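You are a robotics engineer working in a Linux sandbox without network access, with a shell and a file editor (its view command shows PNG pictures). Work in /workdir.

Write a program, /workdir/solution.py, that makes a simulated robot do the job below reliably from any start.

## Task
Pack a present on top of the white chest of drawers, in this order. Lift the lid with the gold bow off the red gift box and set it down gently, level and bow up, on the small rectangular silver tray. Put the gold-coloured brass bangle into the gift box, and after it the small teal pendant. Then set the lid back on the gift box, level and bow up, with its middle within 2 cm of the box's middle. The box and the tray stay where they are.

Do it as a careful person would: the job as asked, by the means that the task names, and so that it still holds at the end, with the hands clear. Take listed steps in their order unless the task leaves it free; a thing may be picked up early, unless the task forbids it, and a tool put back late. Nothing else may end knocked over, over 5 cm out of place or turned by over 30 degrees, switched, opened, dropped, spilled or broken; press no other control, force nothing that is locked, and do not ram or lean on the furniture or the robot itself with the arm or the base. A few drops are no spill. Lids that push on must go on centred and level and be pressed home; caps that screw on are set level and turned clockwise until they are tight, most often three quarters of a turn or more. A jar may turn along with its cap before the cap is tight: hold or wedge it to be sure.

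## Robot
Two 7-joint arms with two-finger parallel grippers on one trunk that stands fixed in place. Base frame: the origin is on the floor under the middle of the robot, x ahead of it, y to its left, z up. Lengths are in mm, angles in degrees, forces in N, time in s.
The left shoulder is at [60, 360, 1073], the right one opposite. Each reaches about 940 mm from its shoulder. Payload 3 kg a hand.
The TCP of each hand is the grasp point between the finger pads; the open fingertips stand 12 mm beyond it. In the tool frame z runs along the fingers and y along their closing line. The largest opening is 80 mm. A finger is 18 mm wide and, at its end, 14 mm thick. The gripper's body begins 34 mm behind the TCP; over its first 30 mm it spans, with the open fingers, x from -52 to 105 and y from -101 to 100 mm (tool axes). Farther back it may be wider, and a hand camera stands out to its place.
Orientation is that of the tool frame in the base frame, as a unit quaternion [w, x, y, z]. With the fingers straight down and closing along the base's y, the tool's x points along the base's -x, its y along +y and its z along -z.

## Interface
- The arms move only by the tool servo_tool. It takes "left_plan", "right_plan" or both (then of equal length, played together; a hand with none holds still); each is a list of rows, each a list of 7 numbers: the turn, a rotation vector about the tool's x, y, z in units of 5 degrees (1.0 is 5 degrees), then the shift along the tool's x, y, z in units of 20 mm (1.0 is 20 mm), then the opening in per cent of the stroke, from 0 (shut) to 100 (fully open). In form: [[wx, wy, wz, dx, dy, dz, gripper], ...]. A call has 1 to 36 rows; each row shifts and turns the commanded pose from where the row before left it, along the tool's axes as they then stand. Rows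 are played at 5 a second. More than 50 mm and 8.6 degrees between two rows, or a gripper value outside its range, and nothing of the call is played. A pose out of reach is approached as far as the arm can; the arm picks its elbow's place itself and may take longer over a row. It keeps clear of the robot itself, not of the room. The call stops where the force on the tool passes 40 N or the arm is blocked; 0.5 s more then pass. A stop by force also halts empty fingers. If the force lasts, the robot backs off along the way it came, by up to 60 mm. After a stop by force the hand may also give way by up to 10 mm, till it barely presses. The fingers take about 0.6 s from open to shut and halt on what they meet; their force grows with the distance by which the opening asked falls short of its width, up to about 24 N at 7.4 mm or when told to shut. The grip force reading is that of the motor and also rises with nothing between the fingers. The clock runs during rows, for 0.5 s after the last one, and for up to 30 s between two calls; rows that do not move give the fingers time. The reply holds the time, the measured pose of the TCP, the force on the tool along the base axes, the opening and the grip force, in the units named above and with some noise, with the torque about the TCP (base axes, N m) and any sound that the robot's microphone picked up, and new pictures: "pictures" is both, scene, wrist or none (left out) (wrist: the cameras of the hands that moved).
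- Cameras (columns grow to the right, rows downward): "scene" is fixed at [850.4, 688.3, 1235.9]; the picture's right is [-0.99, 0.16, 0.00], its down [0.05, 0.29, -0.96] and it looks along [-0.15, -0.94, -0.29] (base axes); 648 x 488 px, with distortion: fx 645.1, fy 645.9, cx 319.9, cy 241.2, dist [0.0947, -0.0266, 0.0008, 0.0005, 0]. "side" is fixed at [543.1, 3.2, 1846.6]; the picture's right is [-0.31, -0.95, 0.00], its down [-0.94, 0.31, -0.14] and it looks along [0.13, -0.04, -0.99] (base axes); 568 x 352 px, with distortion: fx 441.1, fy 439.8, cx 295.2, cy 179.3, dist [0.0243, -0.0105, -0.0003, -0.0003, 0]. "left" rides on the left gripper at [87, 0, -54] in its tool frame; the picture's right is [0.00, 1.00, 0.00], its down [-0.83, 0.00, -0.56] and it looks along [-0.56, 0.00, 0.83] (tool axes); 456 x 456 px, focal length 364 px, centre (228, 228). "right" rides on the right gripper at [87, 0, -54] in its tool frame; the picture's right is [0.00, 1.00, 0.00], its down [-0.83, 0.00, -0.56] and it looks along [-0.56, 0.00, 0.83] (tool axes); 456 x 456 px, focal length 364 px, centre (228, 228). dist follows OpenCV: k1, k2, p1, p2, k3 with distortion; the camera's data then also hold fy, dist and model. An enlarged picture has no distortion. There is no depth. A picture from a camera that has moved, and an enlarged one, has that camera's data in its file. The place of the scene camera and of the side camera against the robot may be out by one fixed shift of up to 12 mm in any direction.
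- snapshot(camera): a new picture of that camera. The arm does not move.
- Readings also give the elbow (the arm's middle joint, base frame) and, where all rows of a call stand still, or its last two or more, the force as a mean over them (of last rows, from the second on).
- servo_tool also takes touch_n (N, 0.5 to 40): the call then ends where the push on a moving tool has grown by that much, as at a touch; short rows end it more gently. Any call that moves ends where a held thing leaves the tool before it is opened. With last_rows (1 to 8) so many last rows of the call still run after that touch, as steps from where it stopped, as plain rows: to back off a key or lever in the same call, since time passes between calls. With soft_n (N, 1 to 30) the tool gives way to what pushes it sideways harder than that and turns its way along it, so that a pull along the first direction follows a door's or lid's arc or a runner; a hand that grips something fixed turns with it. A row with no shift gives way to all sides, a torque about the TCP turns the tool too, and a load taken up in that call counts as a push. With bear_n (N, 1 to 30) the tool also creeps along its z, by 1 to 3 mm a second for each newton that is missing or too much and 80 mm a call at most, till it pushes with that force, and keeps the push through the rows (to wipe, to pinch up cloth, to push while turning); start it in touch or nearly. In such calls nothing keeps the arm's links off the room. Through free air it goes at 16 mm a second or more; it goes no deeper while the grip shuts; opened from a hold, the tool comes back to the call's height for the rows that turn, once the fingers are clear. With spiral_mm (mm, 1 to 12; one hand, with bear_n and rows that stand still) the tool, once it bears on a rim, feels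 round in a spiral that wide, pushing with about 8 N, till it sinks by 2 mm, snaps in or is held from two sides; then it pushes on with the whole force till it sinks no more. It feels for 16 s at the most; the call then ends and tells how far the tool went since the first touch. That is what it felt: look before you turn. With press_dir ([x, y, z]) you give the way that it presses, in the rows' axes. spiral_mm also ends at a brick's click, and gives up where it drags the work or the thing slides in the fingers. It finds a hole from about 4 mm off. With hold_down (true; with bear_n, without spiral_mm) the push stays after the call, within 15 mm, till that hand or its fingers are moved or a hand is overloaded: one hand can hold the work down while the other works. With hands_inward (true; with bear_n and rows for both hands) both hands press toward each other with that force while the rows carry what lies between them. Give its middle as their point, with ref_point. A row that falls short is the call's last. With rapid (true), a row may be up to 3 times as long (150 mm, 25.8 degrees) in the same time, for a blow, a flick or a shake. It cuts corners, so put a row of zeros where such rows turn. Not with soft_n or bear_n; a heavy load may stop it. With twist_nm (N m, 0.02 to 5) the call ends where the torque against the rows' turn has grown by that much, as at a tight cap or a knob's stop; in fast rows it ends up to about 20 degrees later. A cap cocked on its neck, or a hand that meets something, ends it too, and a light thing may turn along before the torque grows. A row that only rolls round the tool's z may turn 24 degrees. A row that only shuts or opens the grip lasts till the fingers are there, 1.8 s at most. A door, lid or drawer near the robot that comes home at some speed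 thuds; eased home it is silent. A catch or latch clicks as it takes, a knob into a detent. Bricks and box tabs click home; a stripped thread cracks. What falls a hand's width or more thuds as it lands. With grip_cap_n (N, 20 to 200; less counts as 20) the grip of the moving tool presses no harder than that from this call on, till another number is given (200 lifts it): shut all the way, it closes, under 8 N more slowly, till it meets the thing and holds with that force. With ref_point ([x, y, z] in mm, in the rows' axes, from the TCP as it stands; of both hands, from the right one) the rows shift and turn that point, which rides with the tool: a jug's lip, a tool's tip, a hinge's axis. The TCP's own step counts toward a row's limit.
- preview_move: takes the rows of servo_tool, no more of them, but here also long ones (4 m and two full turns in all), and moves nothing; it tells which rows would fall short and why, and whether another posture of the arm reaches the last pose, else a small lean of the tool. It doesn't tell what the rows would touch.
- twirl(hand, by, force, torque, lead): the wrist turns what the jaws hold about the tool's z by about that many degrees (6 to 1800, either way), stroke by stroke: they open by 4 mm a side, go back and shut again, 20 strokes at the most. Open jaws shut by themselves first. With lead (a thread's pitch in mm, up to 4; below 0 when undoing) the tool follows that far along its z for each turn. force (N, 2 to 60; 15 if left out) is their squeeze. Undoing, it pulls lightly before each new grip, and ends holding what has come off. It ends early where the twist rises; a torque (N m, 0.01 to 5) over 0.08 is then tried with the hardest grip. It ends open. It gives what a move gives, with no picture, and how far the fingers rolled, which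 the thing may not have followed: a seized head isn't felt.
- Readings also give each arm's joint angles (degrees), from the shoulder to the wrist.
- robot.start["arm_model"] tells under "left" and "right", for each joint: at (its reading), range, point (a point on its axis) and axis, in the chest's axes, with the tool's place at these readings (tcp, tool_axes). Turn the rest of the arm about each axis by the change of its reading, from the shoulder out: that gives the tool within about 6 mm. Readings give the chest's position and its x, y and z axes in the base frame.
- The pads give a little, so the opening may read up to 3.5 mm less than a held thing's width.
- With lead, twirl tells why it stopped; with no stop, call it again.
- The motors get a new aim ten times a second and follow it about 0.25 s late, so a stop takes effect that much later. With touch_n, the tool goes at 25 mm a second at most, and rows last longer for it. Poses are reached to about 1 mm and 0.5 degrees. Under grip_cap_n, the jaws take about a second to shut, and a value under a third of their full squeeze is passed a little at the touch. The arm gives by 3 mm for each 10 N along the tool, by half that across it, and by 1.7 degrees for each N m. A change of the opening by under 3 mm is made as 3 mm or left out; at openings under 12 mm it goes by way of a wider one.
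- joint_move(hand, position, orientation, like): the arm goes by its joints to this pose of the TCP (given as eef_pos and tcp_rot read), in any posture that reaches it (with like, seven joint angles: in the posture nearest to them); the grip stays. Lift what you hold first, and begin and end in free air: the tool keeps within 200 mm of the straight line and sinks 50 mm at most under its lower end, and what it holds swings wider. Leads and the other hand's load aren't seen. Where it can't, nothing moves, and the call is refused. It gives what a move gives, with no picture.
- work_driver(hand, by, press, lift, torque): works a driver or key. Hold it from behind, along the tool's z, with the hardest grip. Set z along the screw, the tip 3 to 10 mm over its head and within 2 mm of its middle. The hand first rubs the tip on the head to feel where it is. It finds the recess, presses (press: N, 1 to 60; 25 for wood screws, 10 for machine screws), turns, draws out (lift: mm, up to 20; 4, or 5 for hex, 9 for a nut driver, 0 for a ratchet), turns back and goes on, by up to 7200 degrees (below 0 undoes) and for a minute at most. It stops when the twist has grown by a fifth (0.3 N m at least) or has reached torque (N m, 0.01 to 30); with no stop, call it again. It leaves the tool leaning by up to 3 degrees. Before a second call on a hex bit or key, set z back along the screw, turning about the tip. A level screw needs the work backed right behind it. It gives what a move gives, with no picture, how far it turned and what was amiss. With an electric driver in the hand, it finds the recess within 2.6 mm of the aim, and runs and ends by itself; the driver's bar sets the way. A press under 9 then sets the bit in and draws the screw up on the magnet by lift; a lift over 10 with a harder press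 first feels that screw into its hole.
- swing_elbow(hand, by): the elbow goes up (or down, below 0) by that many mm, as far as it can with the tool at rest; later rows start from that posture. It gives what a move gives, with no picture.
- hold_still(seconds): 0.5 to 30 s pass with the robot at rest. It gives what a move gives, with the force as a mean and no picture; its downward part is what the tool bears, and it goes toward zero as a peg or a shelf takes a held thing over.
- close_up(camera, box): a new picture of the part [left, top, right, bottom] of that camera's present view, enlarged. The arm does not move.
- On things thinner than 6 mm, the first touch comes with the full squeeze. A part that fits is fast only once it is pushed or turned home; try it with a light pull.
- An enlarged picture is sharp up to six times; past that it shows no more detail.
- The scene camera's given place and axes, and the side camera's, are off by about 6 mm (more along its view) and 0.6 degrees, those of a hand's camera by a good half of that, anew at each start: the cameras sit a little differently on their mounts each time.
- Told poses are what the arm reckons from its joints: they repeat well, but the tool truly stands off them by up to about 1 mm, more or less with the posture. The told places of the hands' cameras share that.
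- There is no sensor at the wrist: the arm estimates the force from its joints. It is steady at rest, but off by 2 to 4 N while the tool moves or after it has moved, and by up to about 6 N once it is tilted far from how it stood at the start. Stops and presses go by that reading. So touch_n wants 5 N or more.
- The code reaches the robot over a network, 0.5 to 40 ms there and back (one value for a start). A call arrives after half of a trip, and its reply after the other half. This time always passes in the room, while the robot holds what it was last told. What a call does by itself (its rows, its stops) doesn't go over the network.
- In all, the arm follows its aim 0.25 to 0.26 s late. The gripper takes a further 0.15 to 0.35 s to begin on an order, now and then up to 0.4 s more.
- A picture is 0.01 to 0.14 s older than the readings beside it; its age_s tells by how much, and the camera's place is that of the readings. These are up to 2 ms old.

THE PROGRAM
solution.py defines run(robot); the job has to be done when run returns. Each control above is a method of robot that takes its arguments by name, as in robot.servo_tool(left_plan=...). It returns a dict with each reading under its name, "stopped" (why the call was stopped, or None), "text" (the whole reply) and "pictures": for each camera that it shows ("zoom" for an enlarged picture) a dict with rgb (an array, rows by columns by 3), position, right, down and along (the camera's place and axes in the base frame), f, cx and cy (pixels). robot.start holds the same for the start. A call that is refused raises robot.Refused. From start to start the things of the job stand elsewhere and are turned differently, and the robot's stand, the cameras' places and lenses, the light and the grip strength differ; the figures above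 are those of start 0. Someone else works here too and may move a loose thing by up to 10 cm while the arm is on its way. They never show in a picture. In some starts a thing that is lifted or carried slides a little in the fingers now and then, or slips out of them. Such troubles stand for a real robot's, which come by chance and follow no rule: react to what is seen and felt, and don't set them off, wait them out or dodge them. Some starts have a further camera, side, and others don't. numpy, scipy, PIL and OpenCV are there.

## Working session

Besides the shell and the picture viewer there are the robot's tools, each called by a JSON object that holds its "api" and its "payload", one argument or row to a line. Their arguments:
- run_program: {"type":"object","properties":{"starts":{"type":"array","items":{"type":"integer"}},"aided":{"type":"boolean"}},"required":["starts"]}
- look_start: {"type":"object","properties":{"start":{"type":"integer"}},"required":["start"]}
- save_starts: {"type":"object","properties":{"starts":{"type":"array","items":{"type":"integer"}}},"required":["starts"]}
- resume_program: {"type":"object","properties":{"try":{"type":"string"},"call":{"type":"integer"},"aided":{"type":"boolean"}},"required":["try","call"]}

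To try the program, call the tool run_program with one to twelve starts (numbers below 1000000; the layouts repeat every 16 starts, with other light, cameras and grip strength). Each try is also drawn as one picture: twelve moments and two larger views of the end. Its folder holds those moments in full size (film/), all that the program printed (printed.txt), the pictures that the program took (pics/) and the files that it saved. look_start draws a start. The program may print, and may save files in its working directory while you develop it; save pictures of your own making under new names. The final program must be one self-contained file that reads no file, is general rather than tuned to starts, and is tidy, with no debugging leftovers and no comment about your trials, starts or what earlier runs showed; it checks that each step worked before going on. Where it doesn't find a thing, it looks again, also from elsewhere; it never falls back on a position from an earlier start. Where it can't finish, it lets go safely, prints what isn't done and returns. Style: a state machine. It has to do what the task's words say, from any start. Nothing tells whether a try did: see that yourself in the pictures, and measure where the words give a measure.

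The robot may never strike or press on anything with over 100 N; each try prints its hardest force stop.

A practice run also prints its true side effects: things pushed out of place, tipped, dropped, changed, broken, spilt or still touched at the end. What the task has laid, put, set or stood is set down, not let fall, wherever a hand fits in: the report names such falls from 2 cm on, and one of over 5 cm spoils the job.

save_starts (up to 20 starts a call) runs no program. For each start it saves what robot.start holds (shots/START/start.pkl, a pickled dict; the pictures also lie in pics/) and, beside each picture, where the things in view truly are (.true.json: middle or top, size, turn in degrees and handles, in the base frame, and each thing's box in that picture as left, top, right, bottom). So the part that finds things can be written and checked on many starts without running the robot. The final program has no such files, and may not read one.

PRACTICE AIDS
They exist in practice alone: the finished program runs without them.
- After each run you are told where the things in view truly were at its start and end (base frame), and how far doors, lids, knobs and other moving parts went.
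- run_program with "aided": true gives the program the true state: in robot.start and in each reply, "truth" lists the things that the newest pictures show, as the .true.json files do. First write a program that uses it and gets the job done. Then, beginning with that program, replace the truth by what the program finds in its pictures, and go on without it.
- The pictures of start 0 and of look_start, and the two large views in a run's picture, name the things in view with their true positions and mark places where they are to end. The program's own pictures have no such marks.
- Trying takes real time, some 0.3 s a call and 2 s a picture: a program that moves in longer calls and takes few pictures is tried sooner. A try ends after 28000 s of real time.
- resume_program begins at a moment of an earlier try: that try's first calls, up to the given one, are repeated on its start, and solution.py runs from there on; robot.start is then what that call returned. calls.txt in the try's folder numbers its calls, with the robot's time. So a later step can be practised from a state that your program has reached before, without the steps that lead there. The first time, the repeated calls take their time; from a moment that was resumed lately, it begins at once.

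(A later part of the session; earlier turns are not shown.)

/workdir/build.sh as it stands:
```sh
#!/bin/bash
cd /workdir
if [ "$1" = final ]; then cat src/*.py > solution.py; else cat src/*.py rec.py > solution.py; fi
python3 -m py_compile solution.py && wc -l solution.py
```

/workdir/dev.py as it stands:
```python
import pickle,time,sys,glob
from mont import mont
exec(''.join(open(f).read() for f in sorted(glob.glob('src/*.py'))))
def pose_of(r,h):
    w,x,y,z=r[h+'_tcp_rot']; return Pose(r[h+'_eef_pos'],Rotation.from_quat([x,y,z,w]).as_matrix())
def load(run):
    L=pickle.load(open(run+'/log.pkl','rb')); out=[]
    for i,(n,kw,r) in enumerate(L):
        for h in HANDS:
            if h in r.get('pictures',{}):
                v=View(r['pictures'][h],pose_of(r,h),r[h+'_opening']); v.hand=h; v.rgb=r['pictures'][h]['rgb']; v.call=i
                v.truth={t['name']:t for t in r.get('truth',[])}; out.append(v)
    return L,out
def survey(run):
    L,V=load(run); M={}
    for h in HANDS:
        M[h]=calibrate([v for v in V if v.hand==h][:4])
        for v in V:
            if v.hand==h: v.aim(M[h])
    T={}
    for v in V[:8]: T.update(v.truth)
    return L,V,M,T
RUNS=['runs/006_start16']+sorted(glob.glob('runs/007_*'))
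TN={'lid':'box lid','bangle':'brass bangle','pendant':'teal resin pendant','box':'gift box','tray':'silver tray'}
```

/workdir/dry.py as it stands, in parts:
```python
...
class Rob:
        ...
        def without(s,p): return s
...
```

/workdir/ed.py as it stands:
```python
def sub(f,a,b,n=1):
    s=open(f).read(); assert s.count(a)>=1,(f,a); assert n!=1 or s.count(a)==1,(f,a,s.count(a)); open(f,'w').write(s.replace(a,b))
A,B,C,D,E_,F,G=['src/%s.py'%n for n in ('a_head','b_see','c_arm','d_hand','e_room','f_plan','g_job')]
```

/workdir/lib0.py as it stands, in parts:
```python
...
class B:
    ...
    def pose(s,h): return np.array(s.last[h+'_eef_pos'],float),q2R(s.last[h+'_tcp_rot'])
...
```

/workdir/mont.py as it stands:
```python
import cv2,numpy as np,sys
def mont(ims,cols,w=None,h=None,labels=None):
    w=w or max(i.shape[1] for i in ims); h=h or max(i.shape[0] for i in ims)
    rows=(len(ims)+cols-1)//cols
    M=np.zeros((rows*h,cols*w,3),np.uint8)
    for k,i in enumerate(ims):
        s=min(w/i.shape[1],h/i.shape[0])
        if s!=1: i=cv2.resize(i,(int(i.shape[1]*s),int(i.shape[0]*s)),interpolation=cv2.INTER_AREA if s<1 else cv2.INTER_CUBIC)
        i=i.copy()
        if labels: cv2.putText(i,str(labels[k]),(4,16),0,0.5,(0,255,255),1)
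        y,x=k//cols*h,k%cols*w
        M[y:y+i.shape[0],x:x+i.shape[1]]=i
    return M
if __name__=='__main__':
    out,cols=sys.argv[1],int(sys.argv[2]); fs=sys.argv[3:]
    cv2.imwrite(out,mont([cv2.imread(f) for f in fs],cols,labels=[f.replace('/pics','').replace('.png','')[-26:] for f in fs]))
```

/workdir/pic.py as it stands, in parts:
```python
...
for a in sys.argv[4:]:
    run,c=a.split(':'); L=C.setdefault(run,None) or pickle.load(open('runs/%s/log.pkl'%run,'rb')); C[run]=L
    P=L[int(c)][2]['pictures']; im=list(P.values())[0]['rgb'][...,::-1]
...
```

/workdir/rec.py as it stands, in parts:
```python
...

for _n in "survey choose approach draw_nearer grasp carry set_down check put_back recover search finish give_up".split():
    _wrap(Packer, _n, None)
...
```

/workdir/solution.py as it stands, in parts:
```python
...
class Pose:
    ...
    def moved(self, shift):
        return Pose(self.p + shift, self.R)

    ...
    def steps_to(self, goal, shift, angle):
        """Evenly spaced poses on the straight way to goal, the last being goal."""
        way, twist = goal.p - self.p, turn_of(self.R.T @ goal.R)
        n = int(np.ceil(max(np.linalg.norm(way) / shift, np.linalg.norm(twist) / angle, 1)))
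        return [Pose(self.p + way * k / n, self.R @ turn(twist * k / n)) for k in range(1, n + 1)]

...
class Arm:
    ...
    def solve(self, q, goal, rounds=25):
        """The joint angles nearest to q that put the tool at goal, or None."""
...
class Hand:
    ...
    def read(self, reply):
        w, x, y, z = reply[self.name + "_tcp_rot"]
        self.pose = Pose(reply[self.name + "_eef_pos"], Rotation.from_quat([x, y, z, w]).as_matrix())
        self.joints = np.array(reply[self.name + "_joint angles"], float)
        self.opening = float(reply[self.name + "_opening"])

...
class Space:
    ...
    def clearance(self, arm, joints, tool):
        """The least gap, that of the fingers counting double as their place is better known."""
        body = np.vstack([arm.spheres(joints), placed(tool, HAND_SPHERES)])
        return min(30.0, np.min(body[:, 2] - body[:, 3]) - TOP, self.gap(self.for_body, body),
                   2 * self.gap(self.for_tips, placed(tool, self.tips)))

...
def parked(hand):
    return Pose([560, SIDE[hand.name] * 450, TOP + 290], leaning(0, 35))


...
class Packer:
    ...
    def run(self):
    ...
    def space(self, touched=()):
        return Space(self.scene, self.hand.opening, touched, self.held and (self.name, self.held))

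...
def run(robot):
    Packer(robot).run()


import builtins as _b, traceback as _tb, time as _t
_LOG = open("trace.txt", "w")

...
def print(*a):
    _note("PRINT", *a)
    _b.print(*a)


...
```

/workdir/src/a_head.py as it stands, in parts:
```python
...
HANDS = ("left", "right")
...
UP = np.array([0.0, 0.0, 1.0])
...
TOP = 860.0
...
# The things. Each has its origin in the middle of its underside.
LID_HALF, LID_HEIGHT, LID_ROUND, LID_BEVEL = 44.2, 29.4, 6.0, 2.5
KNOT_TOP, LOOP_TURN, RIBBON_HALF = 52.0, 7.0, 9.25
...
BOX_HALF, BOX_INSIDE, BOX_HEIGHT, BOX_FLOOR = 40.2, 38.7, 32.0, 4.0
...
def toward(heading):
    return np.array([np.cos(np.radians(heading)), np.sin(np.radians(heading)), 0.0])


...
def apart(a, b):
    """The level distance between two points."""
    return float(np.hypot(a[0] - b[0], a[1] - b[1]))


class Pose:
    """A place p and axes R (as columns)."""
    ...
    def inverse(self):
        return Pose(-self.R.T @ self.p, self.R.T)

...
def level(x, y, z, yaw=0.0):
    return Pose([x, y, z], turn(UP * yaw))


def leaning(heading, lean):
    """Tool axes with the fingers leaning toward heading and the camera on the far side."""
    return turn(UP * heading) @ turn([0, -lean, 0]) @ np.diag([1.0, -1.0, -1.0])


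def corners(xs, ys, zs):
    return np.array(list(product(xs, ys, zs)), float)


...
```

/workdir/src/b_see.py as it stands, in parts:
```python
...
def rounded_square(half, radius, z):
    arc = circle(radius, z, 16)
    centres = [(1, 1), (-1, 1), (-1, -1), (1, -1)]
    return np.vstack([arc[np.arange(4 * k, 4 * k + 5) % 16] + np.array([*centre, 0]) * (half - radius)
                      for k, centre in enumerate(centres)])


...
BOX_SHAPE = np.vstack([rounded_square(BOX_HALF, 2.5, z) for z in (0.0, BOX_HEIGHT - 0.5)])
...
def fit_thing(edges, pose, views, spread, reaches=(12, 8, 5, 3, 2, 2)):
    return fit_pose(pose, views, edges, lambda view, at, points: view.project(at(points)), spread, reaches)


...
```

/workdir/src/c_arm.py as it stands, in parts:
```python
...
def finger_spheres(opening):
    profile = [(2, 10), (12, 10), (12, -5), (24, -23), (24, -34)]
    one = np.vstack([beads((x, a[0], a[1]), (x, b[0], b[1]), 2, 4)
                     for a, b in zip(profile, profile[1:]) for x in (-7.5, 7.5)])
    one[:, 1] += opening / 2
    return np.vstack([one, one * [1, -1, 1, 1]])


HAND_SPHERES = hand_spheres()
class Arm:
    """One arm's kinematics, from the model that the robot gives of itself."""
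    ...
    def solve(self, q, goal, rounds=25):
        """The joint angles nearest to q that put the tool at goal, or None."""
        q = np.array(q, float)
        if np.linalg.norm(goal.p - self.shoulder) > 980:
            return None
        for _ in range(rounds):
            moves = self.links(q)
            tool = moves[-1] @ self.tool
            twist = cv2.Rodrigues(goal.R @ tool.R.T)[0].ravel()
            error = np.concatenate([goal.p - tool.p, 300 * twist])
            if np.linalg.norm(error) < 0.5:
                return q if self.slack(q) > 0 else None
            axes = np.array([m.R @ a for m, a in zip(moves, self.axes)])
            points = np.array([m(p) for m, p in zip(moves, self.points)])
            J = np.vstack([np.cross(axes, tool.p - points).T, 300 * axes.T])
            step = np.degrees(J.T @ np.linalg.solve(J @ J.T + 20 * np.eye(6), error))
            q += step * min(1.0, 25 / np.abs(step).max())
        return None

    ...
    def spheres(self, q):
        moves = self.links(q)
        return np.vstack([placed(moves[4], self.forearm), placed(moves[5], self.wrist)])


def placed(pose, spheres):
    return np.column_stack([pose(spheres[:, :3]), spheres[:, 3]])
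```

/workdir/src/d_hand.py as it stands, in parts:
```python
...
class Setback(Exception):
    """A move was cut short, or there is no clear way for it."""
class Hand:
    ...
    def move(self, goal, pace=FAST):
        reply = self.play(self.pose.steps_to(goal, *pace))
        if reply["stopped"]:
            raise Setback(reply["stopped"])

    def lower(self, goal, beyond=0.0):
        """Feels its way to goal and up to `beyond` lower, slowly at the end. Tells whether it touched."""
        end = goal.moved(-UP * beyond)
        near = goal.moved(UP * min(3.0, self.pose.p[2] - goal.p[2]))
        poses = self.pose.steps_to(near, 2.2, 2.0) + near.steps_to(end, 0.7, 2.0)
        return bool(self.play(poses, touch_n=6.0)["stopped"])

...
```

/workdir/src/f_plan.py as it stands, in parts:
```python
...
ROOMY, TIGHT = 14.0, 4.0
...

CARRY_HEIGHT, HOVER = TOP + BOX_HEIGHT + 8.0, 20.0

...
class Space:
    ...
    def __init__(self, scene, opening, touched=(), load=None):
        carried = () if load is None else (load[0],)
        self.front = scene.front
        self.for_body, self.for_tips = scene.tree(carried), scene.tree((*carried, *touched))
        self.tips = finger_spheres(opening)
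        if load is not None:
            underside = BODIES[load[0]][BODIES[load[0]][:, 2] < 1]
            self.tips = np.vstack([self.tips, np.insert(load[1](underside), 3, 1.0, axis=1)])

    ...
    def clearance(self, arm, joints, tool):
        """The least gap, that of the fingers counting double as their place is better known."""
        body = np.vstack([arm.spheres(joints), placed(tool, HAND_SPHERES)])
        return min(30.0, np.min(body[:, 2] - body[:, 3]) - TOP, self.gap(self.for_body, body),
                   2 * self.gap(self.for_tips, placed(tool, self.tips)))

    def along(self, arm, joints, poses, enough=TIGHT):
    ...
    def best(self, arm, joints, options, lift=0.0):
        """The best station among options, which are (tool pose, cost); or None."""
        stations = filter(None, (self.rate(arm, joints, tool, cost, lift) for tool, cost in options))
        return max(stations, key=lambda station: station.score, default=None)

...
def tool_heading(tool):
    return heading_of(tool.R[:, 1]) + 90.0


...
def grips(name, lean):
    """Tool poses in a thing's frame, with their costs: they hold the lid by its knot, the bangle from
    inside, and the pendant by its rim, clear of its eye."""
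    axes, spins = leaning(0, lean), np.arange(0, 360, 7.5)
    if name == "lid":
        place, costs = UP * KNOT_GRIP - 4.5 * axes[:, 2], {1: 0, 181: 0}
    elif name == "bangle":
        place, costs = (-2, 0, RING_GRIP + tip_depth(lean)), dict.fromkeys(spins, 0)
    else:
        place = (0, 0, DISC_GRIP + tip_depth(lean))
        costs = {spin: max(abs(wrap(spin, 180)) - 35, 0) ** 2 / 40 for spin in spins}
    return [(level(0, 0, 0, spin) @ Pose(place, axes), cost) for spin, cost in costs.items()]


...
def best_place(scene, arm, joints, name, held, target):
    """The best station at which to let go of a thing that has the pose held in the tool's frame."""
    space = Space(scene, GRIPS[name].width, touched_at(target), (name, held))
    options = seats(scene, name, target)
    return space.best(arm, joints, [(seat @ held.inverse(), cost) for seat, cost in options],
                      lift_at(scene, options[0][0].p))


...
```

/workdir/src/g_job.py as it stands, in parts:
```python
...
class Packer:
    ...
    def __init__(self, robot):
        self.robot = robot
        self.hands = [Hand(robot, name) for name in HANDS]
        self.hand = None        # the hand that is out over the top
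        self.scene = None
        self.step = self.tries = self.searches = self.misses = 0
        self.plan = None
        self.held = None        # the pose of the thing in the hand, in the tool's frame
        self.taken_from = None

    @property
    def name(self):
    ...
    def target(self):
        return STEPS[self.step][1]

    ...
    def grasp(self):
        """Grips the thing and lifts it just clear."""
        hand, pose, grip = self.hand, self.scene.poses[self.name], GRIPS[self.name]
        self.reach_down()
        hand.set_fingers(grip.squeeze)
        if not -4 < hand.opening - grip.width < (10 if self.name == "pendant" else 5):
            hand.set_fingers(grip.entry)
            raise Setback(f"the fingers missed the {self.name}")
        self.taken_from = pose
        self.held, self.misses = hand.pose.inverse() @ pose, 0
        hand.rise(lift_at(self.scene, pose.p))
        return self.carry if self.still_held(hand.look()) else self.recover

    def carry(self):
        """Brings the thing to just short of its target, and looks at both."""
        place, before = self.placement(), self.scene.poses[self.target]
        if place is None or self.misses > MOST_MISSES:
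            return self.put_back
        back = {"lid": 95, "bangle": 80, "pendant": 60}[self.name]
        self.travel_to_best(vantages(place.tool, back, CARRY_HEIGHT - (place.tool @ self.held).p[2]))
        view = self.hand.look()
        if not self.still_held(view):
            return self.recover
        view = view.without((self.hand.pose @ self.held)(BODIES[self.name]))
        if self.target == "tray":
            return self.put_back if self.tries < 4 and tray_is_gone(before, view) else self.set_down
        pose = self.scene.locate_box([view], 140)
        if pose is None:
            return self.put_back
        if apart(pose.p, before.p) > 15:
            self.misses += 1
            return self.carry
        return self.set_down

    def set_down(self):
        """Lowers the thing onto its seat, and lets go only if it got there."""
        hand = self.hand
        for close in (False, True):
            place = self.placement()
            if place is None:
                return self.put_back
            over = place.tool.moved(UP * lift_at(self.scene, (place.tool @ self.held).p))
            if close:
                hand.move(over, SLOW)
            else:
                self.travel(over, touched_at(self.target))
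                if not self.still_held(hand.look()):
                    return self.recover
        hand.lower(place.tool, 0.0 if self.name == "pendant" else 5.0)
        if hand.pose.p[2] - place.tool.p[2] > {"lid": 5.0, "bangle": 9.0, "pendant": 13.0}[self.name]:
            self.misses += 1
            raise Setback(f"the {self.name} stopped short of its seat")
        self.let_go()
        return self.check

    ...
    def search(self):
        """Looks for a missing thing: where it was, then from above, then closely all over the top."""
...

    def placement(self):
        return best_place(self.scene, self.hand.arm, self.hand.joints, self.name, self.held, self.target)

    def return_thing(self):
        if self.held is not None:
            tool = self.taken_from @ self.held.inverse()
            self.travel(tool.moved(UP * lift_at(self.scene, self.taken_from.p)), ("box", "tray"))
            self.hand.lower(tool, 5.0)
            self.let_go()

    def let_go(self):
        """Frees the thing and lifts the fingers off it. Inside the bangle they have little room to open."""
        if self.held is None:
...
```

```bash
cd /workdir && cat > replay.py <<'EOF'
# replay(run, upto): runs the run's own solution against its log; gives the namespace and the packer as it stood
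import pickle,os,tempfile
class Stop(BaseException): pass
def replay(run,upto,own=True,stop_at=None):
    L=pickle.load(open(run+'/log.pkl','rb')); src=open(run+'/solution.py' if own else 'solution.py').read()
    src=src.split('\nimport builtins as _b')[0]; ns={}; exec(src,ns)
    class Rob:
        Refused=type('R',(Exception,),{}); start=L[0][2]; k=0
        def servo_tool(s,**kw):
            if s.k>=upto: raise Stop
            s.k+=1; return L[s.k][2]
    rob=Rob(); P=ns['Packer'](rob)
    if stop_at:
        f=getattr(ns['Packer'],stop_at)
        def g(s,*a):
            if rob.k>=upto: raise Stop
            return f(s,*a)
        setattr(ns['Packer'],stop_at,g)
    try: P.run()
    except Stop: pass
    return ns,P,L
EOF
cat > t1.py <<'EOF'
from replay import *
ns,P,L=replay('runs/010_start22',168,stop_at='finish'); globals().update(ns)
h=P.hand; print(h.joints,h.pose,P.scene.front,h.arm.low,h.arm.high)
sp=P.space(); goal=parked(h)
for way in ([h.pose,goal],[h.pose,h.pose.moved([-80,0,0]),goal],[h.pose,h.pose.moved([-170,0,0]),goal]):
    q=h.joints
    for a,b in zip(way,way[1:]):
        for t in a.steps_to(b,60,20):
            q2=h.arm.solve(q,t)
            print(t.p.round(), None if q2 is None else (q2.round(),round(sp.clearance(h.arm,q2,t))))
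            if q2 is None: break
            q=q2
    print()
EOF
OMP_NUM_THREADS=1 python3 t1.py
```

```text
Setback: stopped in row 3 (left hand): the held thing left the tool; the commanded pose is now the measured one
Lost the lid
[  68.1   51.2  -46.6   89.4   14.3   19.4 -144.5] [759.2, -28.6, 967.8] yaw -176.5 tilt 138.5 524.0 [-164.  -99. -164.    6. -164.  -33. -209.] [164.  99. 164. 174. 164. 179. 119.]
[739.  19. 986.] (array([  70.,   43.,  -48.,  101.,   14.,   15., -149.]), 30)
[ 719.   67. 1004.] (array([  73.,   35.,  -51.,  111.,   12.,   12., -153.]), 30)
[ 699.  115. 1022.] (array([  76.,   27.,  -55.,  120.,   10.,   10., -156.]), 30)
[ 680.  163. 1041.] (array([  81.,   20.,  -64.,  127.,    6.,    9., -159.]), 30)
[ 660.  211. 1059.] (array([  95.,   12.,  -81.,  133.,   -1.,    9., -159.]), 30)
[ 640.  259. 1077.] (array([ 126.,   10., -116.,  138.,   -0.,   10., -166.]), 30)
[ 620.  306. 1095.] (array([ 144.,   14., -137.,  141.,   14.,   13., -182.]), 30)
[ 600.  354. 1114.] (array([ 151.,   18., -149.,  143.,   22.,   17., -194.]), 30)
[ 580.  402. 1132.] None

[719. -29. 968.] (array([  75.,   47.,  -50.,   99.,   13.,   16., -143.]), 30)
[679. -29. 968.] (array([  83.,   44.,  -54.,  107.,   13.,   14., -141.]), 30)
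[666.  25. 988.] (array([  86.,   36.,  -57.,  117.,   11.,   10., -145.]), 30)
[ 653.   78. 1008.] (array([  89.,   29.,  -63.,  125.,    8.,    8., -149.]), 30)
[ 639.  131. 1029.] (array([  96.,   22.,  -74.,  132.,    5.,    7., -152.]), 30)
[ 626.  184. 1049.] (array([ 110.,   16.,  -92.,  138.,    1.,    7., -156.]), 30)
[ 613.  237. 1069.] (array([ 134.,   14., -120.,  142.,    3.,    8., -165.]), 30)
[ 600.  290. 1089.] (array([ 150.,   16., -141.,  145.,   12.,   12., -179.]), 30)
[ 586.  344. 1110.] None

[703. -29. 968.] (array([  78.,   46.,  -51.,  103.,   13.,   15., -142.]), 30)
[646. -29. 968.] (array([  90.,   42.,  -58.,  114.,   12.,   12., -138.]), 30)
[589. -29. 968.] (array([ 102.,   40.,  -65.,  123.,   11.,   11., -135.]), 30)
[586.  25. 988.] (array([ 106.,   33.,  -71.,  131.,    9.,    8., -139.]), 30)
[ 583.   78. 1008.] (array([ 112.,   27.,  -80.,  137.,    6.,    6., -143.]), 30)
[ 579.  131. 1029.] (array([ 121.,   22.,  -95.,  143.,    4.,    6., -149.]), 30)
[ 576.  184. 1049.] (array([ 135.,   19., -114.,  146.,    4.,    6., -156.]), 30)
[ 573.  237. 1069.] (array([ 149.,   19., -133.,  149.,    8.,    8., -167.]), 30)
[ 570.  290. 1089.] None
```

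```bash
cd /workdir && python3 - <<'EOF'
import json,glob
for k in range(16):
    T={}
    for f in glob.glob('shots/%d/pics/*.true.json'%k):
        j=json.load(open(f)); j=j if isinstance(j,list) else j['things']
        for t in j: T[t['name']]=t
    ch=[t for n,t in T.items() if 'chest' in n]
    g=lambda n:[int(x) for x in T[n].get('centre',T[n].get('top'))[:2]] if n in T else None
    fr=[ (t.get('top') or t.get('centre'))[0]-235 for t in ch][:1]
    print(k,'front',fr,'box',g('gift box'),'tray',g('silver tray'),'ban',g('brass bangle'),'pen',g('teal resin pendant'))
EOF
awk '/STATE grasp 3/{p=1} p' runs/010_start17/trace.txt | cut -c1-230 | head -48
```

```text
0 front [506.0] box [832, -75] tray [903, 53] ban [630, -103] pen [905, -280]
1 front [] box [907, -75] tray [644, 74] ban [984, -263] pen [620, -223]
2 front [] box [836, -25] tray [683, 119] ban [811, -250] pen [653, -174]
3 front [] box [799, -73] tray [749, 65] ban [834, -181] pen [668, -106]
4 front [] box [799, 13] tray [669, 15] ban [770, -165] pen [687, 123]
5 front [] box [849, 10] tray [704, 122] ban [653, -27] pen [733, -119]
6 front [] box [807, -25] tray [889, 117] ban [937, -270] pen [630, 21]
7 front [] box [853, -125] tray [675, -78] ban [856, -277] pen [633, -179]
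8 front [] box [906, -75] tray [773, 36] ban [699, -156] pen [595, -45]
9 front [] box [749, 31] tray [664, 163] ban [931, -103] pen [616, 40]
10 front [] box [868, -75] tray [798, 132] ban [634, -285] pen [694, 39]
11 front [] box [799, -23] tray [873, 98] ban [890, -223] pen [662, 37]
12 front [] box [820, -25] tray [730, 165] ban [588, -105] pen [940, -170]
13 front [] box [792, -25] tray [674, 54] ban [752, -139] pen [615, -93]
14 front [] box [849, 13] tray [756, 163] ban [872, 118] pen [701, -43]
15 front [] box [848, -75] tray [644, 58] ban [954, -328] pen [631, -100]
STATE grasp 3
      #129 r t=201 n=1 [644.3, 69.3, 939.0] op 38.0 F[-1, -1, 0] q[33, 31, 0, 112, -27, -1, -154] 
      #130 r t=204 n=13 [643.8, 69.7, 918.7] op 38.0 F[1, -2, 0] q[35, 33, -3, 111, -28, -4, -152] 
      #131 r t=205 n=2 [643.4, 70.2, 918.9] op 15.1 F[0, -1, 3] q[35, 33, -2, 111, -28, -4, -152] 
      #132 r t=206 n=3 [644.2, 70.3, 938.0] op 15.1 F[0, 1, 0] q[33, 31, 0, 111, -28, -2, -153] 
      #133 r t=207 n=1 [644.2, 70.4, 937.9] op 15.1 F[0, 1, 0] q[33, 31, 0, 111, -28, -2, -153] PIC 
        truth [('lid', [647.0, 73.0, 914.0], -146.0, [888.0, 940.0]), ('bangle', [911.0, -76.0, 872.0], 74.0, [864.0, 880.0]), ('box', [910.0, -78.0, 876.0], 179.0, [860.0, 892.0]), ('pendant', [908.0, -78.0, 867.0], 134.0, [864.0
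    still_held True held [-27.8   0.3  41.9]   nfit 1 [648.3, 73.2, 887.9] yaw 33.8 tilt 0.3 0.91 0.60
STATE carry 3
      #134 r t=208 n=2 [643.7, 70.3, 962.0] op 15.1 F[-1, 0, -1] q[30, 28, 4, 112, -28, 1, -154] 
      #135 r t=211 n=12 [811.4, -77.0, 962.9] op 15.1 F[-2, -1, 0] q[33, 40, -16, 90, -21, 15, -136] 
      #136 r t=212 n=1 [811.1, -75.8, 961.6] op 15.1 F[-1, -1, -1] q[34, 41, -16, 90, -22, 15, -134] 
      #137 r t=212 n=1 [811.2, -76.0, 961.7] op 15.1 F[0, 0, -1] q[34, 41, -16, 90, -22, 15, -134] PIC 
        truth [('lid', [815.0, -76.0, 938.0], 178.0, [912.0, 964.0]), ('bangle', [911.0, -76.0, 872.0], 74.0, [864.0, 880.0]), ('box', [910.0, -78.0, 876.0], 179.0, [860.0, 892.0]), ('pendant', [908.0, -78.0, 867.0], 134.0, [864.0
    still_held True held [-28.1   0.2  41.8]   nfit 1 [816.4, -75.9, 911.6] yaw -1.8 tilt 0.2 1.00 0.55
    locate box -> [910.4, -78.3, 860.0] yaw -1.4 tilt 0.0   nfit 2 [910.4, -78.3, 859.7] yaw -1.4 tilt 0.0 1.00 0.79 | [910.4, -78.3, 859.7] yaw -1.4 tilt 0.0 1.00 0.79
    locate bangle -> [912.1, -76.2, 864.0] yaw -9.3 tilt 0.0   nfit 2 [911.7, -76.1, 864.1] yaw -11.3 tilt 1.8 0.97 1.00 | [912.1, -76.2, 863.5] yaw -16.4 tilt 0.0 0.99 1.00
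    locate pendant -> [910.5, -75.8, 864.0] yaw -136.6 tilt 0.0   nfit 2 [909.9, -75.9, 865.9] yaw -134.6 tilt 0.0 1.00 1.00 | [910.5, -75.8, 864.1] yaw -136.6 tilt 0.0 1.00 1.00
STATE set_down 3
      #138 r t=214 n=5 [904.9, -78.8, 950.2] op 15.1 F[-2, 0, -1] q[23, 61, -7, 55, -16, 28, -145] 
      #139 r t=215 n=1 [906.0, -77.6, 949.9] op 15.1 F[-1, 0, -1] q[23, 61, -7, 55, -16, 28, -145] 
      #140 r t=215 n=1 [906.0, -77.6, 950.0] op 15.1 F[-1, -1, -1] q[23, 61, -7, 55, -16, 28, -145] PIC 
        truth [('lid', [910.0, -77.0, 926.0], 179.0, [900.0, 952.0]), ('bangle', [911.0, -76.0, 872.0], 74.0, [864.0, 880.0]), ('box', [910.0, -78.0, 876.0], 179.0, [860.0, 892.0]), ('pendant', [908.0, -78.0, 867.0], 134.0, [864.0
    still_held True held [-28.1   0.2  41.9]   nfit 1 [911.0, -77.7, 899.8] yaw -1.3 tilt 0.4 1.00 0.46
      #141 r t=216 n=1 [904.8, -78.5, 950.1] op 15.1 F[0, 0, -2] q[24, 61, -8, 56, -17, 28, -144] 
      #142 r t=218 n=27 [905.0, -78.5, 941.3] op 15.1 F[-2, 0, 0] q[24, 61, -8, 56, -17, 27, -144] STOP stopped in row 7 (right hand): the force on the tool changed by as much as was asked; the commanded pose now lies on the row's
PRINT Setback: the lid stopped short of its seat
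STATE recover 3
      #143 r t=219 n=1 [905.1, -78.4, 941.1] op 15.1 F[-2, 0, 0] q[24, 62, -8, 56, -17, 27, -144] PIC 
        truth [('lid', [909.0, -78.0, 917.0], 179.0, [891.0, 944.0]), ('bangle', [911.0, -76.0, 872.0], 74.0, [864.0, 880.0]), ('box', [910.0, -78.0, 876.0], 179.0, [860.0, 892.0]), ('pendant', [907.0, -79.0, 867.0], 134.0, [864.0
    still_held True held [-28.1   0.2  41.9]   nfit 1 [910.7, -78.8, 891.0] yaw -1.4 tilt 0.4 1.00 0.43
      #144 r t=220 n=2 [905.1, -77.9, 950.0] op 15.1 F[-1, -2, 0] q[24, 61, -8, 56, -17, 28, -144] 
STATE carry 3
      #145 r t=221 n=1 [905.1, -78.0, 962.5] op 15.1 F[-1, -2, 1] q[24, 60, -8, 56, -17, 28, -145] 
      #146 r t=222 n=5 [810.3, -76.5, 963.0] op 15.1 F[0, 1, 0] q[32, 40, -14, 90, -25, 16, -133] 
      #147 r t=223 n=1 [810.1, -75.5, 961.8] op 15.1 F[0, -1, -1] q[33, 40, -15, 90, -25, 15, -132] 
      #148 r t=224 n=1 [810.5, -75.8, 961.5] op 15.1 F[-1, -1, -2] q[33, 40, -15, 90, -25, 15, -132] PIC 
        truth [('lid', [814.0, -76.0, 938.0], 179.0, [911.0, 964.0]), ('bangle', [911.0, -76.0, 872.0], 74.0, [864.0, 880.0]), ('box', [910.0, -78.0, 876.0], 179.0, [860.0, 892.0]), ('pendant', [907.0, -79.0, 867.0], 134.0, [864.0
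    still_held True held [-28.    0.2  41.9]   nfit 1 [815.9, -76.1, 911.4] yaw -1.4 tilt 0.4 1.00 0.54
    locate box -> [910.1, -78.3, 860.0] yaw -1.4 tilt 0.0   nfit 2 [910.1, -78.3, 859.5] yaw -1.4 tilt 0.0 1.00 0.80 | [910.1, -78.3, 859.5] yaw -1.4 tilt 0.0 1.00 0.80
    locate bangle -> [911.6, -76.2, 864.0] yaw -9.3 tilt 0.0   nfit 2 [911.4, -76.2, 863.6] yaw -12.2 tilt 1.7 0.98 1.00 | [911.6, -76.2, 863.4] yaw -16.9 tilt 0.0 0.98 1.00
    locate pendant -> [910.0, -75.9, 864.0] yaw -134.8 tilt 0.0   nfit 2 [909.4, -75.9, 865.8] yaw -136.8 tilt 0.0 1.00 1.00 | [910.0, -75.9, 864.1] yaw -139.8 tilt 0.0 1.00 1.00
STATE set_down 3
      #149 r t=225 n=5 [903.8, -78.5, 950.8] op 15.1 F[-2, -1, 0] q[22, 60, -6, 56, -19, 28, -144] 
      #150 r t=226 n=1 [905.2, -79.1, 949.6] op 15.1 F[0, 0, 0] q[22, 61, -6, 55, -19, 28, -144] 
      #151 r t=227 n=1 [905.3, -79.1, 950.0] op 15.1 F[0, 0, 0] q[22, 61, -6, 55, -19, 28, -144] PIC 
        truth [('lid', [909.0, -79.0, 926.0], 179.0, [900.0, 952.0]), ('bangle', [911.0, -76.0, 872.0], 74.0, [864.0, 880.0]), ('box', [910.0, -78.0, 876.0], 179.0, [860.0, 892.0]), ('pendant', [907.0, -79.0, 867.0], 134.0, [864.0
    still_held True held [-28.    0.2  42. ]   nfit 1 [910.5, -79.0, 899.7] yaw -1.4 tilt 0.5 1.00 0.47
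```

```bash
cd /workdir && cat > bias.py <<'EOF'
import sys,re,numpy as np,ast
for d in sys.argv[1:]:
    L=open(d+'/trace.txt').read().split('\n'); T={}; st=None; lid=[];box=[];oth=[]
    for l in L:
        m=re.match(r'STATE (\w+) (\d)',l)
        if m: st=(m[1],m[2])
        if l.startswith('        truth'): T={t[0]:t for t in ast.literal_eval(l[14:])}
        if 'still_held True' in l and st[1] in '03' and 'lid' in T and st[0] in('carry','set_down'):
            e=re.findall(r'\[([-\d.]+), ([-\d.]+), ([-\d.]+)\] yaw ([-\d.]+) tilt ([\d.]+)',l)[-1]; e=np.array(e,float)
            hx=float(re.search(r'held \[ *([-\d.]+)',l)[1])
            lid.append((st[0][0]+st[1],int(hx),*np.round([e[0]-T['lid'][1][0],e[1]-T['lid'][1][1],e[2]-T['lid'][3][0],(e[3]-T['lid'][2]+45)%90-45],1).tolist()))
        m=re.search(r'locate box -> \[([-\d.]+), ([-\d.]+), ([-\d.]+)\] yaw ([-\d.]+)',l)
        if m and 'box' in T and st==('carry','3'):
            e=np.array(m.groups(),float); box.append(np.round([e[0]-T['box'][1][0],e[1]-T['box'][1][1],(e[3]-T['box'][2]+45)%90-45],1).tolist())
    print(d,'lid',[x for x in lid if x[0]=='s3'],'box',box)
EOF
python3 bias.py runs/009_start19 runs/010_*
```

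```text
runs/009_start19 lid [('s3', -11, 1.2, -0.4, -0.7, 0.0)] box [[1.0, -0.2, 0.0]]
runs/010_start17 lid [('s3', -28, 1.0, -0.7, -0.2, -0.3), ('s3', -28, 1.5, 0.0, -0.3, -0.4)] box [[0.4, -0.3, -0.4], [0.1, -0.3, -0.4]]
runs/010_start22 lid [('s3', -29, 1.9, -0.4, 0.5, 0.1)] box [[1.3, -0.1, 0.1]]
runs/010_start23 lid [('s3', -16, 1.5, 0.4, -0.8, -0.6)] box [[0.4, 0.4, -0.4]]
runs/010_start28 lid [('s3', -17, 1.2, -0.2, -0.3, 0.1)] box [[0.5, -0.4, -0.4]]
runs/010_start30 lid [('s3', -18, 1.8, 0.4, 0.0, -0.1)] box [[1.0, 0.0, 0.1]]
runs/010_start31 lid [('s3', -23, 0.3, -1.2, 3.6, 0.3), ('s3', -16, 1.9, -0.6, 0.1, -0.1)] box [[1.3, -0.6, 0.5], [1.3, -0.4, -0.3]]
```

```bash
cd /workdir && cat > t2.py <<'EOF'
from dev import *
import re
from multiprocessing import Pool
def cases(run):
    L,V,M,T=survey(run); byc={v.call:v for v in V}; out=[]; st=None; c=0
    for l in open(run+'/trace.txt'):
        m=re.match(r'STATE (\w+) (\d)',l)
        if m: st=(m[1],m[2])
        m=re.match(r' +#(\d+)',l)
        if m: c=int(m[1])
        if st and st[1] in '03' and c in byc and 'box lid' in byc[c].truth:
            v=byc[c]; t=v.truth
            e=re.findall(r'\[([-\d.]+), ([-\d.]+), ([-\d.]+)\] yaw ([-\d.]+) tilt ([\d.]+)',l)
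            if 'still_held True' in l and float(e[-1][4])<1.5: out.append(('lid',v,np.array(e[-1],float),t))
            if 'locate box ->' in l and st==('carry','3'): out.append(('box',v,np.array(e[0],float),t))
    return out
def ev(args):
    half,bev,hgt=args; global LID_SHAPE,RIBBON
    LID_SHAPE = np.vstack([rounded_square(half, LID_ROUND, 0.0)] + [rounded_square(half - inset, LID_ROUND - inset, hgt - drop)
        for inset, drop in (bev * (1 - toward(angle)[:2]) for angle in (0, 22, 45, 67, 90))])
    RIBBON = corners((-RIBBON_HALF, RIBBON_HALF), (-40, 40), (hgt + 0.4,))
    R=[]
    for k,v,e,t in C:
        if k!='lid': continue
        vv=v.without(level(*t['gift box']['centre'][:2],TOP,t['gift box']['yaw'])(BOX_SHAPE)) if 'gift box' in t else v
        p,s,_=fit_thing(held_lid_edges,level(*e[:3],e[3]),[vv],(4,4,4,4,4,5))
        c=p([0,0,26]); d=np.append(c[:2]-t['box lid']['centre'][:2],c[2]-t['box lid']['centre'][2]); h=toward(tool_heading(v.tool))
        u=p.p[:2]-t['box lid']['centre'][:2]
        R.append([d@h,d@np.cross(UP,h),d[2],u@h[:2],np.degrees(p.R[:,2]@h),s])
    R=np.array(R); return args,len(R),R.mean(0).round(2),R.std(0).round(2)
if __name__=='__main__':
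    with Pool(4) as p: C=sum(p.map(cases,['runs/009_start19','runs/009_start31']+sorted(glob.glob('runs/010_*'))),[])
    with Pool(4) as p:
        for r in p.map(ev,[(44.2,2.5,29.4),(44.5,2.5,29.4),(44.2,1.5,29.4),(44.5,1.5,29.4),(44.2,2.5,30.4),(44.5,3.5,29.4),(44.8,2.5,29.4),(44.5,2.5,30)]): print(*r)
EOF
nproc; OMP_NUM_THREADS=1 python3 t2.py
```

```text
2
(44.2, 2.5, 29.4) 48 [ 1.54 -0.03 -0.26  1.51  0.06  0.98] [0.32 0.45 0.51 0.39 0.41 0.03]
(44.5, 2.5, 29.4) 48 [ 1.54 -0.03 -0.26  1.51  0.06  0.98] [0.32 0.45 0.51 0.39 0.41 0.03]
(44.2, 1.5, 29.4) 48 [ 1.54 -0.03 -0.26  1.51  0.06  0.98] [0.32 0.45 0.51 0.39 0.41 0.03]
(44.5, 1.5, 29.4) 48 [ 1.54 -0.03 -0.26  1.51  0.06  0.98] [0.32 0.45 0.51 0.39 0.41 0.03]
(44.2, 2.5, 30.4) 48 [ 1.54 -0.03 -0.26  1.51  0.06  0.98] [0.32 0.45 0.51 0.39 0.41 0.03]
(44.5, 3.5, 29.4) 48 [ 1.54 -0.03 -0.26  1.51  0.06  0.98] [0.32 0.45 0.51 0.39 0.41 0.03]
(44.8, 2.5, 29.4) 48 [ 1.54 -0.03 -0.26  1.51  0.06  0.98] [0.32 0.45 0.51 0.39 0.41 0.03]
(44.5, 2.5, 30) 48 [ 1.54 -0.03 -0.26  1.51  0.06  0.98] [0.32 0.45 0.51 0.39 0.41 0.03]
```

```bash
cd /workdir && python3 - <<'EOF'
s=open('t2.py').read()
s=s.replace("; global LID_SHAPE,RIBBON","; import dev").replace("    LID_SHAPE = np","    dev.LID_SHAPE = np").replace("    RIBBON = ","    dev.RIBBON = ")
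s=s.replace("""    with Pool(4) as p:
        for r""","""    R=[]
    for k,v,e,t in C:
        if k=='box':
            h=toward(tool_heading(v.tool)); d=np.append(e[:2]-t['gift box']['centre'][:2],0); R.append([d@h,d@np.cross(UP,h)])
    print('box',np.round(R,1).T,np.mean(R,0))
    with Pool(2) as p:
        for r""")
open('t2.py','w').write(s)
EOF
OMP_NUM_THREADS=1 python3 t2.py
```

```text
box [[ 1.   0.4  0.1  1.3  0.4  0.5  1.   1.3  1.3]
 [-0.2 -0.3 -0.3 -0.2  0.4 -0.4  0.1 -0.6 -0.5]] [ 0.80737328 -0.22298864]
(44.2, 2.5, 29.4) 48 [ 1.54 -0.03 -0.26  1.51  0.06  0.98] [0.32 0.45 0.51 0.39 0.41 0.03]
(44.5, 2.5, 29.4) 48 [ 1.22 -0.03 -0.97  1.16  0.14  0.98] [0.34 0.46 0.5  0.41 0.39 0.02]
(44.2, 1.5, 29.4) 48 [ 1.37  0.01 -0.93  1.42 -0.1   0.96] [0.34 0.46 0.52 0.41 0.42 0.04]
(44.5, 1.5, 29.4) 48 [ 1.06  0.02 -1.67  1.07 -0.03  0.96] [0.37 0.47 0.52 0.43 0.42 0.04]
(44.2, 2.5, 30.4) 48 [ 1.53 -0.03 -1.25  1.47  0.14  0.98] [0.33 0.45 0.51 0.4  0.41 0.03]
(44.5, 3.5, 29.4) 48 [ 1.42 -0.03 -0.26  1.27  0.35  0.98] [0.33 0.46 0.51 0.4  0.46 0.03]
(44.8, 2.5, 29.4) 48 [ 0.9  -0.03 -1.69  0.8   0.22  0.97] [0.38 0.47 0.5  0.44 0.39 0.03]
(44.5, 2.5, 30) 48 [ 1.21 -0.03 -1.57  1.13  0.18  0.98] [0.35 0.46 0.5  0.42 0.39 0.03]
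```

```bash
cd /workdir && cat ed.py && python3 - <<'EOF'
from ed import *
sub(A,"LID_HALF, LID_HEIGHT, LID_ROUND, LID_BEVEL = 44.2, 29.4, 6.0, 2.5","LID_HALF, LID_HEIGHT, LID_ROUND, LID_BEVEL = 44.5, 29.0, 6.0, 2.5")
sub(C,"""            J = np.vstack([np.cross(axes, tool.p - points).T, 300 * axes.T])
""","""            J = np.vstack([np.cross(axes, tool.p - points).T, 300 * axes.T])
            J[:, 2] *= abs(q[2]) < 90  # The upper arm need not wind up any further.
""")
sub(F,"CARRY_HEIGHT, HOVER = TOP + BOX_HEIGHT + 8.0, 20.0","CARRY_HEIGHT, HOVER = TOP + BOX_HEIGHT + 16.0, 20.0")
sub(F,"{1: 0, 181: 0}","{LOOP_TURN: 0, LOOP_TURN + 180: 0}")
sub(F,"""        self.tips = finger_spheres(opening)
""","""        self.tips, self.load = finger_spheres(opening), load
""")
sub(F,'''        """The least gap, that of the fingers counting double as their place is better known."""
        body = np.vstack([arm.spheres(joints), placed(tool, HAND_SPHERES)])
        return min(30.0, np.min''','''        """The least gap, that of the fingers counting double as their place is better known.
        A load that is not well over the top counts as tight."""
        body = np.vstack([arm.spheres(joints), placed(tool, HAND_SPHERES)])
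        most = np.clip(tool(self.load[1].p)[0] - self.front, TIGHT + 1, 30) if self.load else 30
        return min(most, np.min''')
sub(G,"""        self.taken_from = None

""","""        self.gripped = None     # that pose as the fingers shut
        self.taken_from = None

""")
sub(G,"""        self.taken_from = pose
        self.held, self.misses = hand.pose.inverse() @ pose, 0
""","""        self.taken_from, self.misses = pose, 0
        self.held = self.gripped = hand.pose.inverse() @ pose
""")
sub(G,"""            return self.recover
        view = view.without((self.hand""","""            return self.recover
        if np.linalg.norm(self.held.p - self.gripped.p) > 8 and self.spot_beneath():
            return self.regrip
        view = view.without((self.hand""")
sub(G,'''    def set_down(self):''','''    def regrip(self):
        """Sets a thing that has slid far in the fingers down on the top, to take it anew."""
        print("The", self.name, "has slid in the fingers")
        self.hand.lower(self.spot_beneath().tool, 5.0)
        self.let_go()
        return self.check

    def set_down(self):''')
sub(G,"""        hand.lower(place.tool, 0.0 if self.name == "pendant" else 5.0)
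        if hand.pose.p[2] - place.tool.p[2] > {"lid": 5.0, "bangle": 9.0, "pendant": 13.0}[self.name]:
            self.misses += 1
            raise Setback(f"the {self.name} stopped short of its seat")
""","""        touched = hand.lower(place.tool, 0.0 if self.name == "pendant" else 5.0)
        if hand.pose.p[2] - place.tool.p[2] > {"lid": 5.0, "bangle": 9.0, "pendant": 13.0}[self.name]:
            raise Setback(f"the {self.name} stopped short of its seat")
        if self.target == "tray" and not touched and self.tries < 4:
            return self.put_back
""")
sub(G,"""    def placement(self):
        return best_place(self.scene, self.hand.arm, self.hand.joints, self.name, self.held, self.target)
""","""    def placement(self):
        \"\"\"Where to let go at the target. After each miss the aim is a little farther or nearer.\"\"\"
        place = best_place(self.scene, self.hand.arm, self.hand.joints, self.name, self.held, self.target)
        nudge = (0, 1.0, -1.0, 2.0, -2.0)[self.misses % 5]
        return place and place._replace(tool=place.tool.moved(nudge * toward(tool_heading(place.tool))))

    def spot_beneath(self):
        \"\"\"The station at which the held thing stands on the top right under it, if that is clear.\"\"\"
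        pose = self.hand.pose @ self.held
        tool = level(*pose.p[:2], TOP, pose.yaw) @ self.held.inverse()
        return self.space().best(self.hand.arm, self.hand.joints, [(tool, 0)])
""")
sub(G,"""        if apart(pose.p, before.p) > 15:
            self.misses += 1
            return self.carry
        return self.set_down
""","""        return self.carry if apart(pose.p, before.p) > 15 else self.set_down
""")
s=open('rec.py').read().replace("carry set_down","carry regrip set_down"); open('rec.py','w').write(s)
EOF
./build.sh; cat > t1.py <<'EOF'
from replay import *
ns,P,L=replay('runs/010_start22',168,stop_at='finish')
import dev
h=P.hand; arm=dev.Arm('left',L[0][2]); q=h.joints
for t in h.pose.steps_to(ns['parked'](h),60,20):
    q=arm.solve(q,t); print(t.p.round(), None if q is None else q.round())
    if q is None: break
EOF
OMP_NUM_THREADS=1 python3 t1.py; OMP_NUM_THREADS=1 python3 dry.py '[0]'
```

```text
def sub(f,a,b,n=1):
    s=open(f).read(); assert s.count(a)>=1,(f,a); assert n!=1 or s.count(a)==1,(f,a,s.count(a)); open(f,'w').write(s.replace(a,b))
A,B,C,D,E_,F,G=['src/%s.py'%n for n in ('a_head','b_see','c_arm','d_hand','e_room','f_plan','g_job')]
1578 solution.py
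Setback: stopped in row 3 (left hand): the held thing left the tool; the commanded pose is now the measured one
Lost the lid
[739.  19. 986.] [  70.   43.  -48.  101.   14.   15. -149.]
[ 719.   67. 1004.] [  73.   35.  -51.  111.   12.   12. -153.]
[ 699.  115. 1022.] [  76.   27.  -55.  120.   10.   10. -156.]
[ 680.  163. 1041.] [  81.   20.  -64.  127.    6.    9. -159.]
[ 660.  211. 1059.] [  95.   12.  -81.  133.   -1.    9. -159.]
[ 640.  259. 1077.] [ 117.   14. -106.  137.   17.   11. -179.]
[ 620.  306. 1095.] None
 0 0 BAD  t23 h48 l:L39/7(13) survey l:L39/7(12) survey l:L39/7(12) survey l:L39/7(12) [Setback: no clear way] [Setback: no clear way] [Setback: no clear way] [Setback: no clear way] [Setback: no clear way] [Setback: no clear way] [Not done: the bangle into the box; the pendant into the box; the lid onto the box]
 1 0 ok   t14 h48 l:R39/7(20) survey l:R39/7(20) survey l:R39/7(20) survey l:R39/7(20) bDRAG:R42/-35(11) b:R35/30(9) p:R35/39(18) l:R39/31(26)
 2 0 ok   t9 h48 l:R30/7(28) survey l:R30/7(28) survey l:R30/7(28) survey l:R30/7(28) b:R25/30(19) p:R30/-60(27) l:R30/33(32)
 3 0 ok   t10 h48 l:R20/6(30) survey l:R20/6(30) survey l:R20/6(30) survey l:R20/6(31) b:R20/8(26) p:R15/23(35) l:R15/-1(34)
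 6 0 ok   t19 h48 l:L42/7(16) survey l:L42/7(16) survey l:L42/7(16) survey l:L42/7(16) bDRAG:R42/-10(16) b:R30/-8(27) p:R20/-9(35) l:L42/-8(19)
 7 0 ok   t8 h48 l:R25/7(30) survey l:R25/7(30) survey l:R25/7(30) survey l:R25/7(29) b:R20/-38(29) p:R15/-67(-11) l:R20/-17(32)
 8 0 ok   t12 h48 l:R39/7(20) survey l:R39/7(20) survey l:R39/7(20) survey l:R39/7(20) b:R35/0(14) p:R35/6(17) l:R39/9(26)
 9 0 ok   t17 h48 l:R15/7(31) survey l:R15/7(31) survey l:R15/7(31) survey l:R15/7(31) bDRAG:R42/-20(24) b:R35/7(18) p:R15/36(36) l:R15/45(36)
11 0 BAD  t25 h48 l:L25/7(28) survey l:L25/7(28) survey l:L25/7(28) survey l:L25/7(28) [Setback: no clear way] [Setback: no clear way] [Setback: no clear way] [Setback: no clear way] [Setback: no clear way] [Setback: no clear way] [Setback: no clear way] [Setback: no clear way] [Setback: no clear way] [Setback: no clear way] [Setback: no clear wa
12 0 ok   t9 h48 l:R25/7(30) survey l:R25/7(30) survey l:R25/7(30) survey l:R25/7(30) b:R20/22(30) p:R45/-9(-2) l:R30/38(34)
14 0 ok   t10 h48 l:R30/7(25) survey l:R30/7(25) survey l:R30/7(25) survey l:R30/7(25) !IK !IK b:L20/15(2) p:L25/-33(28) l:L25/39(30)
15 0 ok   t16 h48 l:R20/7(31) survey l:R20/7(31) survey l:R20/7(31) survey l:R20/7(31) bDRAG:R35/0(23) b:R20/15(30) p:R20/-47(35) l:R20/29(36)
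10 of 12
```

```bash
cd /workdir && python3 - <<'EOF'
from ed import *
sub(C,"""            J[:, 2] *= abs(q[2]) < 90  # The upper arm need not wind up any further.
""","")
EOF
cat > t3.py <<'EOF'
from dev import *
rows=[]
for run in sorted(glob.glob('runs/010_*'))+['runs/009_start22']:
    L=pickle.load(open(run+'/log.pkl','rb')); A={h:Arm(h,L[0][2]) for h in HANDS}
    for i in range(1,len(L)):
        kw,r,r0=L[i][1],L[i][2],L[i-1][2]; h='left' if 'left_plan' in kw else 'right'
        a,b=pose_of(r0,h),pose_of(r,h); q0,q1=np.array(r0[h+'_joint angles']),np.array(r[h+'_joint angles'])
        q=q0
        for t in a.steps_to(b,18,6):
            q=A[h].solve(q,t) if q is not None else None
        if q is None: print(run,i,'None',q0.round(),q1.round()); continue
        rows.append((run[-7:],i,h[0],np.linalg.norm(a.p-b.p),r['time_s']-r0['time_s'],q0,q1,q))
big=[x for x in rows if np.abs(x[6]-x[7]).max()>7]
print(len(rows),len(big))
for x in big[:45]: print(x[0],x[1],x[2],'d%.0f t%.1f'%x[3:5],x[5].round().astype(int),'real',x[6].round().astype(int),'model',x[7].round().astype(int))
EOF
OMP_NUM_THREADS=1 python3 t3.py
```

```text
1110 0
```

```bash
cd /workdir && cat src/a_head.py src/b_see.py src/c_arm.py src/d_hand.py > solution.py && cat >> solution.py <<'EOF'


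def run(robot):
    import pickle
    st = robot.start
    print(sorted(st))
    class H(Hand):
        def __init__(s, robot, name):
            s.robot, s.name, s.asked = robot, name, 38.0
            s.read(robot.start)
    h = H(robot, "left")
    def show(t, r=None): print(t, h.pose, h.joints.round(), r and (r["left_elbow"], r["time_s"], r["stopped"], r["text"][:150]))
    show("start")
    h.move(Pose([660, 230, TOP + 200], leaning(0, 35))); show("gate")
    r = robot.swing_elbow(hand="left", by=200); h.read(r); show("swing", r)
    h.move(Pose([560, 450, TOP + 290], leaning(0, 35))); show("park")
    r = robot.swing_elbow(hand="left", by=200); h.read(r); show("swing", r)
    h.move(Pose([650, 450, TOP + 385], leaning(0, 45))); show("survey")
    h.move(Pose([650, 70, TOP + 385], leaning(0, 45))); show("survey")
    h.move(Pose([560, 450, TOP + 290], leaning(0, 35))); show("park")
EOF
tail -3 runs/010_start22/calls.txt | cut -c1-150; sed -n 166,170p runs/010_start22/calls.txt | cut -c1-120
```

```text
175 256.4 s servo_tool
176 259.8 s servo_tool
177 260.6 s servo_tool
166 245.8 s servo_tool
167 246.5 s servo_tool
168 247.2 s servo_tool
169 249.9 s servo_tool
170 251.5 s servo_tool
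```

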